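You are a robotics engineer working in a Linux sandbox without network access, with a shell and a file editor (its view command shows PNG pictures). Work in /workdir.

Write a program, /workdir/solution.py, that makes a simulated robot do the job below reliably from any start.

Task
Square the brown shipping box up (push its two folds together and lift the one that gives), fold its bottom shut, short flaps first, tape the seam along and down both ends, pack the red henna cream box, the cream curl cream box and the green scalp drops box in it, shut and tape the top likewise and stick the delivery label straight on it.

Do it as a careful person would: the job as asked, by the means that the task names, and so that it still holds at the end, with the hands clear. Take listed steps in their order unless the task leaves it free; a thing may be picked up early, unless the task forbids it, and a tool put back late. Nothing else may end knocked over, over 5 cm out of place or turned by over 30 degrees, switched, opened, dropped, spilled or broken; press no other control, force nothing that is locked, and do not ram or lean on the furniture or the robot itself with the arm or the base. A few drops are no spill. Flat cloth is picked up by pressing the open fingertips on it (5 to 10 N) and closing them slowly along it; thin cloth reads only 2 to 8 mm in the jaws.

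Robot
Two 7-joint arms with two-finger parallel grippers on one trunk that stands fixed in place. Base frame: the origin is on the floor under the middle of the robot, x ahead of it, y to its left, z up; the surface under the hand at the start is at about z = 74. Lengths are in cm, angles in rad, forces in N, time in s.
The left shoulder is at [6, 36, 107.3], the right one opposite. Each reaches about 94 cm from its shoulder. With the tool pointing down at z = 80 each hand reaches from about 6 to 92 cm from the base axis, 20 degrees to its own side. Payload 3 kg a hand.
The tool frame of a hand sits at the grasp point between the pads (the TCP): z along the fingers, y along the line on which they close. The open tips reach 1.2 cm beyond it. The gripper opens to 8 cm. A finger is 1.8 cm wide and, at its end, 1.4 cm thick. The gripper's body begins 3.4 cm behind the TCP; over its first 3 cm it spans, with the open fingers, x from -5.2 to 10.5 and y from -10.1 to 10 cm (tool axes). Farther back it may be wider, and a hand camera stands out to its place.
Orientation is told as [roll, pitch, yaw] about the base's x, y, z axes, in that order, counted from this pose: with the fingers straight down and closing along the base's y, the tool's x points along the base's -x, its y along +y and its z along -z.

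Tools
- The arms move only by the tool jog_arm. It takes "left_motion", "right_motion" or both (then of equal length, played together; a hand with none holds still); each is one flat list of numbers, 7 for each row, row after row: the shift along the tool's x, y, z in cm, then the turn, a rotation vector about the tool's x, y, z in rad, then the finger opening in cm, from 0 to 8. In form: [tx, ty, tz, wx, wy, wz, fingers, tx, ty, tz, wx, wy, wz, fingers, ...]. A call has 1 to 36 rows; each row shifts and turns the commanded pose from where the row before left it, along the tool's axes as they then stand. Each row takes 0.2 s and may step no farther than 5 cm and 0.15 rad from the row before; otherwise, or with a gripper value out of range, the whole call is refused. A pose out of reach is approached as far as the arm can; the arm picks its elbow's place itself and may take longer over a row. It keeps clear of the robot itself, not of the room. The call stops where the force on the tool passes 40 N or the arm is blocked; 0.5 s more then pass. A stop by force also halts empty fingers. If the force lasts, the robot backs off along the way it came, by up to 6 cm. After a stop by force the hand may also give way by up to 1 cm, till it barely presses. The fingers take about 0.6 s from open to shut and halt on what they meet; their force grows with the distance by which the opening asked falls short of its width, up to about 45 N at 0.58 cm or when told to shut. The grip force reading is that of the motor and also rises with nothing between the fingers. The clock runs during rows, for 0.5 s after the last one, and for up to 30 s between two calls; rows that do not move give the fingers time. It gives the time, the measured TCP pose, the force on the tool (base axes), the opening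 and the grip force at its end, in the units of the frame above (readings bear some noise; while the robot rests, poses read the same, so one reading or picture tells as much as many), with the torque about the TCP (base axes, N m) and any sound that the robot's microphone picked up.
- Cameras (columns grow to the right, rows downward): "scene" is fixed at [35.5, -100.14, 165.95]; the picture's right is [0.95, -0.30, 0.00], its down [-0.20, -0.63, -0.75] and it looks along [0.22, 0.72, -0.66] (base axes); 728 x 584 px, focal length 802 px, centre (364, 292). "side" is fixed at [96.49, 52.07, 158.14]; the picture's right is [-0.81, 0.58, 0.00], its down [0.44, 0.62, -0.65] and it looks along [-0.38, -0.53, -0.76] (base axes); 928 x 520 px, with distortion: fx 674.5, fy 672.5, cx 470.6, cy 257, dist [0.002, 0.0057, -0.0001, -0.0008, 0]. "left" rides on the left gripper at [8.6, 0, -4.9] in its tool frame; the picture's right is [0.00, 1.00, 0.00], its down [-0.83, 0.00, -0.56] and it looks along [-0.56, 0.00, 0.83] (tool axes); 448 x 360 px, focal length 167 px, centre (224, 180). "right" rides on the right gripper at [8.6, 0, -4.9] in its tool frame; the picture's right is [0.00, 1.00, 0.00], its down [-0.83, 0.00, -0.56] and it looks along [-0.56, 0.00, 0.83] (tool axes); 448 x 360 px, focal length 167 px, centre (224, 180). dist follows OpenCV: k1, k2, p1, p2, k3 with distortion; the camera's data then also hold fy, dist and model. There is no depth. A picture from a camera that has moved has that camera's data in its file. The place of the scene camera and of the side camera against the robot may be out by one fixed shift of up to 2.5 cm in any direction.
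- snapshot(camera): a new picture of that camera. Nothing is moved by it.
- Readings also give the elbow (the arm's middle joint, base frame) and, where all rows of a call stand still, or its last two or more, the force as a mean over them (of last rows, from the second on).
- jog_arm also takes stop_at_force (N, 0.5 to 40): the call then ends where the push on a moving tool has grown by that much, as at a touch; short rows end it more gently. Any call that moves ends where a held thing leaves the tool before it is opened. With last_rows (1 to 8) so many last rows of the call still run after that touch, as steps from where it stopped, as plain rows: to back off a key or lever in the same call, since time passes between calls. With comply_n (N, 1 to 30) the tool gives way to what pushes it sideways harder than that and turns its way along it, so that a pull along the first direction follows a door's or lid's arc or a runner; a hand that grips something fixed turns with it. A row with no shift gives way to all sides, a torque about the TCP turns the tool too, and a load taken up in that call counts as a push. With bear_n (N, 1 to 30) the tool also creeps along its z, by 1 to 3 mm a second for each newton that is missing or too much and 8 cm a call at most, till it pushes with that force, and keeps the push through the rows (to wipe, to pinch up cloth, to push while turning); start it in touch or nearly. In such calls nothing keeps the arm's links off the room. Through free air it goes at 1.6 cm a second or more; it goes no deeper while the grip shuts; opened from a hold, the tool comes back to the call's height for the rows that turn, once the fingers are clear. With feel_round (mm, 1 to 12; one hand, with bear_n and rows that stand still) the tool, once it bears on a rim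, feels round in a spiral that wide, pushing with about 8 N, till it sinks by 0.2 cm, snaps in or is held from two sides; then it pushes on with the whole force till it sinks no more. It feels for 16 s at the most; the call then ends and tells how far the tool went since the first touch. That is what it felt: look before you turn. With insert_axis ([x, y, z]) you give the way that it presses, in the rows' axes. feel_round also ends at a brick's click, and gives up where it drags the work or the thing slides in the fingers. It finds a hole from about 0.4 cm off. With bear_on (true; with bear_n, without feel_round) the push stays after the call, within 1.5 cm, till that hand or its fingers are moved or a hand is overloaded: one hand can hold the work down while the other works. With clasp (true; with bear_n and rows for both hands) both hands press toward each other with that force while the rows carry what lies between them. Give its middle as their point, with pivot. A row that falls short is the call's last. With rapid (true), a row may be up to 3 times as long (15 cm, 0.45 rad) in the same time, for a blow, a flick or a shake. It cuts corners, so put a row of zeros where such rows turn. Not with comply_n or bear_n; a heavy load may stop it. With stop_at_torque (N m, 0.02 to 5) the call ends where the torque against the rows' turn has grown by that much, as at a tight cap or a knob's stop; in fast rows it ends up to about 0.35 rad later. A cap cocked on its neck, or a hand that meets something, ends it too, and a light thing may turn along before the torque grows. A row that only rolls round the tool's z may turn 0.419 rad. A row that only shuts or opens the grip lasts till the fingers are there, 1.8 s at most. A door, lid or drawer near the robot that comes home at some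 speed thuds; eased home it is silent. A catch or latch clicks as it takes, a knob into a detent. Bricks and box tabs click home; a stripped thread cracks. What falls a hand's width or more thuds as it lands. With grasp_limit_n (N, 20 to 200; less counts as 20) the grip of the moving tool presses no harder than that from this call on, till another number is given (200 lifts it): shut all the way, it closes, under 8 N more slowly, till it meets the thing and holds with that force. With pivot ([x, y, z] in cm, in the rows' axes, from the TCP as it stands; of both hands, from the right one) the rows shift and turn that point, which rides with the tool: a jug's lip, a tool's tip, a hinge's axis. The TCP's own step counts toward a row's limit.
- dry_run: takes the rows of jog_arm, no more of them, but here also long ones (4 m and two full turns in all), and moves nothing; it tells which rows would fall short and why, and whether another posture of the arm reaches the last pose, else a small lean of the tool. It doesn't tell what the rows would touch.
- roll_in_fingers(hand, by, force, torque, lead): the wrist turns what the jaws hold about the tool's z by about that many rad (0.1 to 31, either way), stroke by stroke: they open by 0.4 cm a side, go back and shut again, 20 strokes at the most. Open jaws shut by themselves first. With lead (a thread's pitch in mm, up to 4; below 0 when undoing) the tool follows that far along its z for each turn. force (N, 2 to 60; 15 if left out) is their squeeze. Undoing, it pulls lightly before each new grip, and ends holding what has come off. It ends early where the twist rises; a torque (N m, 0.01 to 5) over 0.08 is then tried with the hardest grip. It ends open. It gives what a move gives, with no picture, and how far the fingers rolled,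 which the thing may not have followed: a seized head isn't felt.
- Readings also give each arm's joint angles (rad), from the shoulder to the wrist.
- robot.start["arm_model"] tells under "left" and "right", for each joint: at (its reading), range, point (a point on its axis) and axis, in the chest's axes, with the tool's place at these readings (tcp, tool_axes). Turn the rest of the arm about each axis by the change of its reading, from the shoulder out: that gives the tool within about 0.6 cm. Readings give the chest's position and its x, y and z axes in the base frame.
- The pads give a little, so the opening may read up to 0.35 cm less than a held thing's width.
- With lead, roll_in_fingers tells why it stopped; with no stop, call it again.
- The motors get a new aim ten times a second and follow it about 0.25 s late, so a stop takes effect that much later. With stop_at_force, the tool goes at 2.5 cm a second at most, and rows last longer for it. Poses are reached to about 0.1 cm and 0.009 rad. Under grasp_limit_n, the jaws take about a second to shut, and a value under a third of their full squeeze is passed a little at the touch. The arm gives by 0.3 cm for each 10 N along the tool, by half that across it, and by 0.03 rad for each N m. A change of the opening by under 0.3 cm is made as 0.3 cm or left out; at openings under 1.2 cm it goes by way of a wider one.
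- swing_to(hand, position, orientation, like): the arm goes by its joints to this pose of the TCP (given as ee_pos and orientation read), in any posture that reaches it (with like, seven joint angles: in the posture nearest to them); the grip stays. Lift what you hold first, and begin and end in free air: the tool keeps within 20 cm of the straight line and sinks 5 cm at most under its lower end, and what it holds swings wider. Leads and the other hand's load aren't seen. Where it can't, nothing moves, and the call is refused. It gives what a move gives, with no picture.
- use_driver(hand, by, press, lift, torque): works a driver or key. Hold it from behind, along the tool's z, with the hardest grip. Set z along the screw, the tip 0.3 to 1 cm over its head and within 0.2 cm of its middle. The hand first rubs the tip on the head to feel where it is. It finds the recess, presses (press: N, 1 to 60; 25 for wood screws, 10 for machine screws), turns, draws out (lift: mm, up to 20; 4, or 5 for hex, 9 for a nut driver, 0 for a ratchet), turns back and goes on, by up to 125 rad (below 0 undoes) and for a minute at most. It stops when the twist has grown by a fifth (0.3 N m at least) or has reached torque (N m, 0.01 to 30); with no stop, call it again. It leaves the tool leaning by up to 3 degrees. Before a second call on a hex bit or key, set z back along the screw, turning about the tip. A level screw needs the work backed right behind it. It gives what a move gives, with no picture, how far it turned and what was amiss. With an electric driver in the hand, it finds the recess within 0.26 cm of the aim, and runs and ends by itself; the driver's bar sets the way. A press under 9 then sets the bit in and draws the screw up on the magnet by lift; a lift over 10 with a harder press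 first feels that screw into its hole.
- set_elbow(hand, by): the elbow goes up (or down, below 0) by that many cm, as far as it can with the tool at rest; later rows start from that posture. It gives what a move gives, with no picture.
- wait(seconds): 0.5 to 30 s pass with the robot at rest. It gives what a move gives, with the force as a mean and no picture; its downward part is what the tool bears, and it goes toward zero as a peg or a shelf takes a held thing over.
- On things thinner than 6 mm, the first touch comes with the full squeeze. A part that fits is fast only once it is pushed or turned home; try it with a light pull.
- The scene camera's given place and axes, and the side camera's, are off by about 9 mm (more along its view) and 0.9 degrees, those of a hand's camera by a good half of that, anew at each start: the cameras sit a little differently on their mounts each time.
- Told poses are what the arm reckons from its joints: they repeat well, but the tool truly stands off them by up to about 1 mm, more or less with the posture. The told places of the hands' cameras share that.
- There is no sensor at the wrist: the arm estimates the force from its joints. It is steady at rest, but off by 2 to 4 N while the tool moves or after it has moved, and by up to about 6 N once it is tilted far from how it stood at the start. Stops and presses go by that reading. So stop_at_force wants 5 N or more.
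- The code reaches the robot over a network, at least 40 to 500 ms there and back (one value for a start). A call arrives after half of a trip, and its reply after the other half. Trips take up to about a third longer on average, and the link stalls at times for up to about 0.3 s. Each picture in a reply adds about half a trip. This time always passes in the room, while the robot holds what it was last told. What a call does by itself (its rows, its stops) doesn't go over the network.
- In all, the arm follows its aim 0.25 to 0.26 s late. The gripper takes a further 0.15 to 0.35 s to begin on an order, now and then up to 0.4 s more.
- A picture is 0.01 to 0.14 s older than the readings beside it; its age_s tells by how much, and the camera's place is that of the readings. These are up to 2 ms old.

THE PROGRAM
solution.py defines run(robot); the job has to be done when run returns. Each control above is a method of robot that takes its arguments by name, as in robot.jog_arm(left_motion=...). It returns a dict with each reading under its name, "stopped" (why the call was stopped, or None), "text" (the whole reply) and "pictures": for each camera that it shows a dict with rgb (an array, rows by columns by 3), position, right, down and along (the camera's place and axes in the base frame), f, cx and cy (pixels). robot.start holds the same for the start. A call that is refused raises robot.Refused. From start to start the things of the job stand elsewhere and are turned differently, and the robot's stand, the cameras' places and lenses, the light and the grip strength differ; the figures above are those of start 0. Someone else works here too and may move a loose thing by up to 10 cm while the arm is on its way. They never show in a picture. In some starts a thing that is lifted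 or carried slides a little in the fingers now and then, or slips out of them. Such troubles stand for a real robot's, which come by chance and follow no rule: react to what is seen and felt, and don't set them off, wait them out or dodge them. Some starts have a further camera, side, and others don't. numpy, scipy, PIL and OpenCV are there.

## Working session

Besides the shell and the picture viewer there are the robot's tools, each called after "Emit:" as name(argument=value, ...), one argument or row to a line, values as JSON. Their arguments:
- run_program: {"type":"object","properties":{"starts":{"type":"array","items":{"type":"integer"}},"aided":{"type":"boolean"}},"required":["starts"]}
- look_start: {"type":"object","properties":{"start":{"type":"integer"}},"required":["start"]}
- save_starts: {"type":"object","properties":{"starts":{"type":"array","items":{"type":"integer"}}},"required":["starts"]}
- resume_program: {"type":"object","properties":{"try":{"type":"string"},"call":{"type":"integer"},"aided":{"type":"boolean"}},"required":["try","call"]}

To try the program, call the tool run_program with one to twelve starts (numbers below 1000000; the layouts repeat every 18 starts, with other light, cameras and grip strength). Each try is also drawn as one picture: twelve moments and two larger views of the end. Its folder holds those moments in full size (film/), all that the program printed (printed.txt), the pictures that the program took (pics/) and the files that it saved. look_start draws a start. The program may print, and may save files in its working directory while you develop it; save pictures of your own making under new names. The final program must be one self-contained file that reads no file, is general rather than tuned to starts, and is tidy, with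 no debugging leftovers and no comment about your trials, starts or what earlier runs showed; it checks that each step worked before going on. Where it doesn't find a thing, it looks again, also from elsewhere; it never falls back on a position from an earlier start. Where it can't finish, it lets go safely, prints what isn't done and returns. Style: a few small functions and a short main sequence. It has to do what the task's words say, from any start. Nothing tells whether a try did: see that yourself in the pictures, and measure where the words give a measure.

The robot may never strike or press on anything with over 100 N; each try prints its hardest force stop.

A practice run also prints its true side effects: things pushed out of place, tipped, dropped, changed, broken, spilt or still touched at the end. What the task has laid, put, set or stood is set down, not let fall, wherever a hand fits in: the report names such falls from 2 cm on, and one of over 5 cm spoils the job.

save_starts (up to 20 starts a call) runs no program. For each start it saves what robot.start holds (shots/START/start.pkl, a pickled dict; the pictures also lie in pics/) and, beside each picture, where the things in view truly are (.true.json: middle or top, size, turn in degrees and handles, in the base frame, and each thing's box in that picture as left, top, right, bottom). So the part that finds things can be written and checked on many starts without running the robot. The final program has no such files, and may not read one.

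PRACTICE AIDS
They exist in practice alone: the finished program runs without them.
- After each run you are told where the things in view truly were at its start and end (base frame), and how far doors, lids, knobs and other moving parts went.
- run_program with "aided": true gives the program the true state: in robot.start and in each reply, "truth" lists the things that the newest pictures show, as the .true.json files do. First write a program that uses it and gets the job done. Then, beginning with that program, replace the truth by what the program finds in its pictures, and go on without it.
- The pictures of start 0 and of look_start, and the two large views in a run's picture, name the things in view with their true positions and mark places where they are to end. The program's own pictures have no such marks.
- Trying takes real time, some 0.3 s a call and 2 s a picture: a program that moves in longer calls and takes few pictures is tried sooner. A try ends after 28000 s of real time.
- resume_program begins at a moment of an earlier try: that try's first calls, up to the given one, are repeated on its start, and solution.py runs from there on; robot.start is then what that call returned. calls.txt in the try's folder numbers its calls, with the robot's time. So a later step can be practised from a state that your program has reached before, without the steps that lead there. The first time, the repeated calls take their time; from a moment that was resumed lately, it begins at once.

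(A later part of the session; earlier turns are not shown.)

```bash
cd /workdir; ls; wc -l src/*.py
```

```text
__pycache__
bak
bc.py
boxlib.py
bt.py
build.sh
crop.py
dev.py
dry.py
e1.py
ex.py
ik1.py
kin.py
lay.py
lg.sh
mk.sh
nv.py
pics
pipe.py
pl.py
runs
shots
show.py
solution.py
src
st
start0
sv.py
t.py
tl.sh
util.py
v
vt.py
xlib.py
   96 src/a_base.py
  109 src/b_motion.py
  244 src/c_vision.py
  137 src/d_plan.py
  266 src/e_steps.py
  314 src/f_box.py
   49 src/g_main.py
 1215 total
```

```bash
cd /workdir; cat src/a_base.py src/b_motion.py src/c_vision.py
```

```text
"""Squares up a shipping box, tapes its bottom, packs three cartons, tapes its top and labels it.

Lengths are in cm, angles in degrees, forces in N. Things are found with the two hand cameras.
"""
import itertools
import re
from contextlib import suppress

import cv2
import numpy as np
from numpy.linalg import norm
from scipy.ndimage import distance_transform_edt, map_coordinates
from scipy.optimize import least_squares
from scipy.spatial.transform import Rotation

HANDS = ("left", "right")
SIDE = {"left": 1, "right": -1}
SHOULDER = {"left": (6, 36), "right": (6, -36)}
HOME = {"left": np.array([48., 25, 108]), "right": np.array([48., -48, 108])}
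WRIST = {"left": -75, "right": 53}      # the middle of the range of yaws with the fingers down
TABLE = 74.0
CAMERA = (8.6, 0, -4.9)                 # in the tool frame
END, WALL = 12.2, 8.68                  # from the middle of the box to its end walls and long walls
UPRIGHT, ON_FLAPS = 84.25, 92.65        # the height of the box's rim
CARTONS = {"green": (11.0, 3.8, 3.6), "cream": (13.0, 4.6, 3.8), "red": (14.0, 5.2, 3.6)}


class Trouble(Exception):
    """A step did not work."""


# ---------------------------------------------------------------- geometry

def vec(*values):
    return np.array(values, float)


def sin(angle):
    return np.sin(np.radians(angle))


def cos(angle):
    return np.cos(np.radians(angle))


def rot(rotvec):
    return Rotation.from_rotvec(rotvec).as_matrix()


def spin(before, after):
    return Rotation.from_matrix(before.T @ after).as_rotvec()


def rx(angle):
    return rot([np.radians(angle), 0, 0])


def ry(angle):
    return rot([0, np.radians(angle), 0])


def rz(angle):
    return rot([0, 0, np.radians(angle)])


def down(yaw=0):
    """Tool axes with the fingers down. At yaw 0 they close along y and the camera looks toward +x."""
    return rz(yaw) @ np.diag([-1., 1, -1])


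def wrap(angle, around=0, period=360):
    return (angle - around + period / 2) % period - period / 2 + around


def block(xs, ys, zs):
    return np.array(list(itertools.product(xs, ys, zs)), float)


class Frame:
    """A level frame. Calling it turns a tool pose given in it into a waypoint."""

    def __init__(self, x, y, yaw, z=0.):
        self.origin, self.yaw, self.axes = vec(x, y, z), yaw, rz(yaw)

    def __call__(self, x, y, z, axes=None, gap=None):
        return self.world(vec(x, y, z)), None if axes is None else self.axes @ axes, gap

    def tip(self, point, axes, part, gap=None):
        """The waypoint that brings a part of the tool to a point."""
        return self(*(vec(*point) - axes @ vec(*part)), axes, gap)

    def world(self, points):
        return self.origin + np.asarray(points) @ self.axes.T

    def local(self, points):
        return (np.asarray(points) - self.origin) @ self.axes


# ---------------------------------------------------------------- moving and looking

def grip(gap):
    return None, None, gap


def interpolate(aims, routes, step, turn):
    """Cuts routes that are played together into poses at most step cm and turn degrees apart."""
    poses = []
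    for waypoints in itertools.zip_longest(*routes.values(), fillvalue=grip(None)):
        ends = {hand: [old if new is None else new for old, new in zip(aims[hand], waypoint)]
                for hand, waypoint in zip(routes, waypoints)}
        moves = {hand: (ends[hand][0] - aims[hand][0], spin(aims[hand][1], ends[hand][1])) for hand in routes}
        count = int(max(max(norm(shift) / step, np.degrees(norm(twist)) / turn) for shift, twist in moves.values()) + .999) or 1
        poses += [{hand: (aims[hand][0] + t * shift, aims[hand][1] @ rot(t * twist), ends[hand][2])
                   for hand, (shift, twist) in moves.items()} for t in np.arange(1, count + 1) / count]
        aims = ends
    return poses


class Bot:
    """The robot, and what it has learnt of the room. A waypoint is (position, axes, gap); None keeps a value."""

    def __init__(self, robot):
        self.robot, self.reply = robot, robot.start
        self.aim = {hand: (*self.pose(hand), 8.) for hand in HANDS}
        self.holding, self.attempt, self.sounds = None, 0, []
        self.colour, self.mount = {}, {hand: np.zeros(6) for hand in HANDS}
        self.place, self.rim, self.depth = {}, None, 0
        self.work = self.zone = self.table = self.room = None

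    def read(self, hand, what):
        return np.array(self.reply[f"{hand}_{what}"], float)

    def pose(self, hand):
        return self.read(hand, "ee_pos"), Rotation.from_euler("xyz", self.read(hand, "orientation")).as_matrix() @ down()

    def take_pose(self, *hands):
        """Goes on from where the hands are, after the robot has changed their aim by itself."""
        for hand in hands:
            self.aim[hand] = (*self.pose(hand), self.aim[hand][2])

    def go(self, left=(), right=(), step=4., turn=8.5, **options):
        """Moves through the waypoints. Tells whether a touch (stop_at_force) ended the move."""
        routes = {hand: route for hand, route in zip(HANDS, (left, right)) if route}
        poses = interpolate(self.aim, routes, step, turn)
        while poses:
            rows = {hand + "_motion": [] for hand in routes}
            for pose in poses[:36]:
                for hand, (position, axes, gap) in pose.items():
                    before, turned, _ = self.aim[hand]
                    rows[hand + "_motion"] += map(float, (*(position - before) @ turned, *spin(turned, axes), gap))
                self.aim.update(pose)
            self.reply = self.robot.jog_arm(**rows, **options)
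            stop, text = self.reply["stopped"] or "", self.reply["text"]
            self.sounds += re.findall(r"\w+", " ".join(re.findall("heard: (.*)", text)))
            missed = max(norm(self.pose(hand)[0] - self.aim[hand][0]) for hand in routes)
            self.take_pose(*(HANDS if stop else routes if "out of reach" in text else ()))
            if "held thing" in stop and not self.holding:
                poses = poses[min(int(re.search(r"row (\d+)", text).group(1)), len(poses)) - 1:]
            elif "held thing" in stop:
                lost, self.holding = self.holding, None
                raise Trouble(f"the {lost} slipped out of the hand")
            elif stop and ("stop_at_force" not in options or "its limit" in stop):
                raise Trouble(stop)
            elif stop:
                return True
            elif "out of reach" in text and missed > 2:
                raise Trouble("a pose is out of reach")
            else:
                poses = poses[36:]
            poses = interpolate(self.aim, {hand: [pose[hand] for pose in poses] for hand in routes}, step + .3, turn + .05)
        return False

    def both(self, waypoint, values, **options):
        """Moves the hands as a pair: waypoint takes the hand's side and one of the values."""
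        return self.go(*[[waypoint(SIDE[hand], *value) for value in values] for hand in HANDS], **options)

    def above(self, hand, position, yaw, gap=None):
        """A route to a pose with the fingers down that turns the wrist within its range."""
        here, axes, _ = self.aim[hand]
        now = wrap(np.degrees(np.arctan2(-axes[1, 0], -axes[0, 0])), WRIST[hand])
        return [((here + position) / 2, down((now + yaw) / 2), gap), (position, down(yaw), gap)]

    def raised(self, hand, height):
        return vec(*self.aim[hand][0][:2], max(height, self.aim[hand][0][2])), None, None

    def swing(self, hand, position, axes, like):
        orientation = Rotation.from_matrix(axes @ down()).as_euler("xyz")
        self.reply = self.robot.swing_to(hand=hand, position=position.tolist(), orientation=orientation.tolist(), like=like)
        self.take_pose(hand)
        if self.reply["stopped"]:
            raise Trouble(self.reply["stopped"])

    def home(self, *hands):
        for hand in hands:
            self.swing(hand, HOME[hand], down(), [.2, 0, 0, 2.2, 0, .9, .1])

    def wait(self, seconds):
        self.reply = self.robot.wait(seconds=seconds)

    def picture(self, hand):
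        position, axes = self.pose(hand)
        return {**self.robot.snapshot(camera=hand)["pictures"][hand], "fingertips": position + axes @ (1, 0, 1.2)}

    def look(self, *hands):
        return [View(hand, self.picture(hand), self.colour[hand], self.mount[hand]) for hand in hands]


# ---------------------------------------------------------------- vision

# Ranges of log(red / green), log(blue / green) and log(green), all relative to the table's colour.
COLOURS = {"table": ((-.08, .08), (-.12, .09), (-1.2, 1)), "card": ((.25, .5), (-.42, -.08), (-2, 1)),
           "red": ((.33, 9), (-.07, 1), (-2, 1)), "cream": ((.16, .29), (-.08, .075), (-.1, 2)),
           "green": ((-9, -.1), (-9, 0), (-1.2, 1)), "white": ((.1, .22), (.085, .25), (.1, 2)),
           "tape": ((.33, 1), (-2, -.42), (-2, 1)), "handle": ((.45, 9), (-.2, 9), (-9, 9))}
CELL, CORNER = .5, vec(15, -95)         # the map of the table
GRID = np.stack(np.meshgrid(*[c + CELL * np.arange(n) for c, n in zip(CORNER, (190, 320))], indexing="ij"), -1)


def table_colour(pictures):
    pixels = np.vstack([p["rgb"][:220:3, ::3].reshape(-1, 3) for p in pictures]) + 4.
    greenish = (pixels[:, 1] > 1.02 * pixels[:, 0]) & (pixels[:, 1] > pixels[:, 2]) & (pixels[:, 1] > 50)
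    return np.median(pixels[greenish], 0)


class View:
    """A hand camera's picture. mount is the camera's error of place and axes, shared by its views."""

    def __init__(self, hand, picture, table, mount):
        self.hand, self.mount = hand, mount
        self.place = vec(*picture["position"])
        self.axes = Rotation.from_matrix(np.c_[picture["right"], picture["down"], picture["along"]]).as_matrix()
        self.focal, self.centre = vec(picture["f"], picture.get("fy", picture["f"])), vec(picture["cx"], picture["cy"])
        image = picture["rgb"].astype(np.float32)
        if picture.get("dist") is not None:
            image = cv2.undistort(image, np.r_[np.c_[np.diag(self.focal), self.centre], [[0, 0, 1]]], vec(*picture["dist"]))
        self.rgb = (cv2.GaussianBlur(image, (0, 0), .7) + 4) / table.astype(np.float32)
        self.limit = vec(image.shape[1], self.project(picture["fingertips"])[1]) - 4

    def mask(self, colour):
        red, green, blue = np.log(self.rgb).transpose(2, 0, 1)
        tests = zip((red - green, blue - green, green), COLOURS[colour])
        return np.all([(low < value) & (value < high) for value, (low, high) in tests], 0).astype(np.float32)

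    def contrast(self, colour):
        """A picture in which a thing of that colour is brighter than what lies round it."""
        warmth = self.rgb[..., 0] - self.rgb[..., 1]
        return {"green": -warmth, "white": self.rgb[..., 2] - .3}.get(colour, warmth)

    def project(self, points, mount=None):
        mount = self.mount if mount is None else mount
        local = ((points - self.place) @ self.axes - mount[:3]) @ rot(np.radians(mount[3:]))
        return self.centre - .5 + self.focal * local[..., :2] / np.maximum(local[..., 2:], .5)

    def shows(self, pixels):
        """Which of the pixels lie in the picture, above the fingers."""
        return ((pixels > 3) & (pixels < self.limit)).all(-1)


def sample(image, pixels):
    return map_coordinates(image, [pixels[..., 1], pixels[..., 0]], order=1, mode="nearest")


def share(views, colour, points):
    """For each point, the share of the views of it that show the colour there, and their number."""
    hits, count = np.zeros((2, *points.shape[:-1]))
    for view in views:
        pixels = view.project(points)
        seen = view.shows(pixels)
        hits += seen * sample(view.mask(colour), pixels)
        count += seen
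    return hits / np.maximum(count, 1), count


def level(z):
    return np.dstack([GRID, np.full(GRID.shape[:2], z)])


def search(views, layers, yaws, near=None):
    """The best place and yaw on the table for a pattern of (colour, height, weight of x and y) layers."""
    maps = [share(views, colour, level(z))[0].astype(np.float32) for colour, z, _ in layers]
    offsets = np.stack(np.meshgrid(*[CELL * np.arange(-56, 57)] * 2, indexing="ij"), -1)
    best = (-np.inf,)
    for yaw in yaws:
        kernels = [weight(*np.moveaxis(offsets @ rz(yaw)[:2, :2], -1, 0)).astype(np.float32) for _, _, weight in layers]
        score = sum(cv2.filter2D(m, -1, k / k[k > 0].sum(), borderType=cv2.BORDER_CONSTANT) for m, k in zip(maps, kernels))
        if near is not None:
            score[norm(GRID - near[:2], axis=-1) > 16] = 0
        cell = np.unravel_index(score.argmax(), score.shape)
        best = max(best, (score[cell] / len(layers), *GRID[cell], yaw))
    return vec(*best[1:]), best[0]


def patch(length, width, centre=(0, 0), rim=2.5):
    """A weight that is 1 on a rectangle and negative round it."""
    def weight(x, y):
        outside = np.maximum(abs(x - centre[0]) - length / 2, abs(y - centre[1]) - width / 2)
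        return np.where(outside < 0, 1, -.5 * (outside < rim))
    return weight


def outline(view, parts):
    """Points along the silhouette of convex parts: corner numbers, the share between them, and the normals."""
    pixels, first = view.project(np.vstack(parts)), np.cumsum([0] + [len(part) for part in parts])
    hulls = [a + cv2.convexHull(pixels[a:b].astype(np.float32), returnPoints=False)[:, 0] for a, b in zip(first, first[1:])]
    rows = []
    for hull in hulls:
        for i, j in zip(hull, np.roll(hull, -1)):
            length = norm(pixels[j] - pixels[i])
            if 1 < length < 2000:
                normal = (pixels[j] - pixels[i])[::-1] * (1, -1) / length
                rows += [(i, j, t, *normal) for t in np.linspace(0, 1, 3 + int(min(length / 5, 60)))[1:-1]]
    rows = np.reshape(rows, (-1, 5))
    at = view.project(between(parts, rows))
    keep = view.shows(at)
    for hull in hulls:
        corners, edges = pixels[hull], pixels[np.roll(hull, -1)] - pixels[hull]
        offsets = (at + .3 * rows[:, 3:])[:, None] - corners
        keep &= (offsets[..., 0] * edges[:, 1] - offsets[..., 1] * edges[:, 0] > 0).any(1)
    return rows[keep]


def between(parts, rows):
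    corners = np.vstack(parts)
    return corners[rows[:, 0].astype(int)] * (1 - rows[:, 2:3]) + corners[rows[:, 1].astype(int)] * rows[:, 2:3]


def find_edges(view, colour, parts, reach):
    """Looks across the silhouette for the thing's edge. Gives the rows with one, its pixels, and the rows' number."""
    rows = outline(view, parts)
    at, steps = view.project(between(parts, rows)), np.arange(-reach - 1.5, reach + 1.6, .5)
    profile = sample(view.contrast(colour), at[:, None] + steps[:, None] * rows[:, None, 3:])
    drop = profile[:, :-6] - profile[:, 6:]
    inner, each = (drop - .5 * abs(profile[:, 6:]))[:, 1:-1], np.arange(len(rows))
    peak = inner.argmax(1) + 1
    before, top, after = (drop[each, peak + k] for k in (-1, 0, 1))
    found = (inner.max(1) > .025) & (2 * top > before + after)
    shift = steps[peak + 3] + .5 * np.clip((after - before) / np.maximum(4 * top - 2 * before - 2 * after, 1e-6), -2, 2)
    return rows[found], (at + shift[:, None] * rows[:, 3:])[found], len(rows)


def fit(views, models, guesses, reaches=(9, 5, 3, 2), calibrate=False):
    """Fits models (colour, shape function) to their edges in the views.

    Gives their parameters and the share of each outline that lies on an edge. With calibrate
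    the cameras' mounts are fitted too.
    """
    cuts = np.cumsum([len(guess) for guess in guesses])
    mounts = {view.hand: view.mount for view in views}
    start = np.concatenate([*guesses, *(mounts.values() if calibrate else ())])
    firmness = np.concatenate([np.where(np.arange(len(guess)) < 2, 1, .2) for guess in guesses] + [np.ones(len(start) - cuts[-1])])

    def errors(values):
        *poses, rest = np.split(values, cuts)
        trial = dict(zip(mounts, rest.reshape(-1, 6)))
        shapes = [shape(pose) for (_, shape), pose in zip(models, poses)]
        return [((view.project(between(shapes[n], rows), trial.get(view.hand)) - pixels) * rows[:, 3:]).sum(1)
                for n, view, rows, pixels, _ in edges]

    def residuals(values, scale):
        error = np.concatenate(errors(values)) / scale
        return np.r_[scale * np.sign(error) * np.sqrt(np.log1p(error ** 2)), firmness * (values - start)]

    values = start
    for reach in reaches:
        poses = np.split(values, cuts)[:-1]
        edges = [(n, view, *find_edges(view, colour, shape(poses[n]), reach))
                 for n, (colour, shape) in enumerate(models) for view in views]
        values = start + least_squares(lambda step: residuals(start + step, reach / 4), values - start, method="lm",
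                                       x_scale=1., max_nfev=15 * len(start)).x
        for mount, new in zip(mounts.values(), values[cuts[-1]:].reshape(-1, 6)):
            mount[:] = new
    good, total = np.zeros((2, len(models)))
    for (n, *_, count), error in zip(edges, errors(values)):
        good[n] += (abs(error) < 1.5).sum()
        total[n] += count
    return np.split(values, cuts)[:-1], good / np.maximum(total, 25)


# ---------------------------------------------------------------- the things

def rigid(colour, *parts):
    return colour, lambda pose: [Frame(*pose, TABLE).world(part) for part in parts]


def disc(x, y, radius, zs):
    return np.array([rz(a) @ vec(radius, 0, z) + (x, y, 0) for a in range(0, 360, 15) for z in zs])


def carton_block(name):
    length, width, height = CARTONS[name]
    return block((-length / 2, length / 2), (-width / 2, width / 2), (0, height))


# The flat box has x toward the fold that gives and y toward its top flaps. The gun's origin is where it is
# gripped, with x toward its roller. The label has x toward the end that lies on the feeder.
ROLL = disc(8.92, 2.65, 5.33, (.5, 5.55))
HANDLE = np.vstack([block((-9.8, 2.8), (-.95, .95), (1.6, 4.25)), block((-9.3, 2.8), (-.45, .45), (1.1, 4.75))])
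LABEL = block((-5.7, 5.7), (-3.8, 3.8), (0,))
MODELS = {name: rigid(name, carton_block(name)) for name in CARTONS}
MODELS["flat"] = rigid("card", block((-20.5, 3.5), (-13.6, 13.6), (0, .35)), block((-3.5, 20.5), (-13.6, 13.6), (1.05, 1.4)),
                       block((-20.5, -3.5), (-13.15, 13.15), (.45, .8)), block((3.5, 20.5), (-13.15, 13.15), (.3, .65)))
MODELS["label"] = rigid("white", LABEL + (0, 0, 7.5))
MODELS["gun"] = rigid("red", ROLL, HANDLE)
PATTERNS = {name: ([(name, TABLE + size[2], patch(*size[:2]))], range(-90, 90, 10)) for name, size in CARTONS.items()}
PATTERNS["flat"] = [("card", TABLE + 1, patch(41, 27.2))], range(-180, 0, 4)
PATTERNS["label"] = [("white", TABLE + 7.5, patch(11.4, 7.6, rim=2))], range(-90, 90, 10)
PATTERNS["gun"] = [("red", TABLE + 4.4, patch(12, 2.4, (-3.8, 0), 2)), ("red", TABLE + 5.5, patch(6, 6, (8.9, 2.6), 2)),
                   ("tape", TABLE + 4.5, lambda x, y: 1. * (abs(np.hypot(x - 8.9, y - 2.6) - 4.6) < 1))], range(-180, 180, 8)


def box_parts(skew, flaps, lower_flaps):
    """The walls and the flaps, from the middle of the rim. The upper flaps are those at -x, +x, -y and +y."""
    along, across, up = vec(1, 0, 0), rz(-skew)[:, 1], vec(0, 0, 1)
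    parts = [np.vstack([block((-x, x), (-y, y), (-10.1, -.1)) for x, y in ((12, 8.72), (12.22, 8.1))]) @ [along, across, up]]
    hinges = [(-END * along - up / 4, -across, 7.9), (END * along - up / 4, across, 7.9),
              (-WALL * across, along, 11.6), (WALL * across, -along, 11.6)]
    for (middle, axis, half), angle in zip(hinges, flaps):
        flap, axes = block((-half, half), (-.17, .17), (0, 8.5)), [axis, np.cross(up, axis), up]
        parts += [middle + flap @ rx(angle) @ axes] + [(middle + flap @ axes) * (1, 1, -1) - 10.1 * up] * lower_flaps
    return parts


def fit_box(views, rim, pose):
    """Finds the box near a pose: x, y, yaw, skew and the upper flaps' angles. With no rim it lies on its side."""
    def shape(pose):
        parts = box_parts(pose[3], pose[4:], rim != UPRIGHT)
        if rim:
            return [Frame(*pose[:3], rim).world(part) for part in parts]
        return [Frame(*pose[:3], TABLE + .25 + WALL * cos(pose[3])).world((part + (0, 0, 5.05)) @ rx(-90)) for part in parts]

    layers = ([("card", z, patch(24.6, 17.6)) for z in (TABLE + 1, rim - 1)] if rim else
              [("card", TABLE + .5 + WALL * cos(pose[3]) * (1 + k), patch(24.6, 27, (k * WALL * sin(pose[3]), 0))) for k in (-1, 1)])
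    place, _ = search(views, layers, pose[2] + np.arange(-40, 41, 8), pose)
    (rough,), _ = fit(views, [("card", shape)], [np.r_[place, pose[3:]]], (16, 9, 5))
    (pose,), (quality,) = fit(views, [("card", shape)], [np.r_[rough[:4], pose[4:]]])
    return quality, pose


def orient_flat(views, pose):
    """Turns the flat box's pose by half a turn if the dark slots between its flaps lie the other way."""
    def brightness(x):
        ratios = []
        for view in views:
            lines = block((-12, -10, -8, 8, 10, 12), x + np.arange(-2, 2.1, .25), (1,))[:, [1, 0, 2]].reshape(6, -1, 3)
            pixels = view.project(Frame(*pose, TABLE).world(lines))
            values = sample(view.rgb[..., 1], pixels)[view.shows(pixels).all(1)]
            ratios += [line.min() / np.median(line) for line in values]
        return np.median(ratios or [.8])
    return turned(pose, wrap(pose[2] + 180 * (brightness(3.5) < brightness(-3.5)), -90))
```

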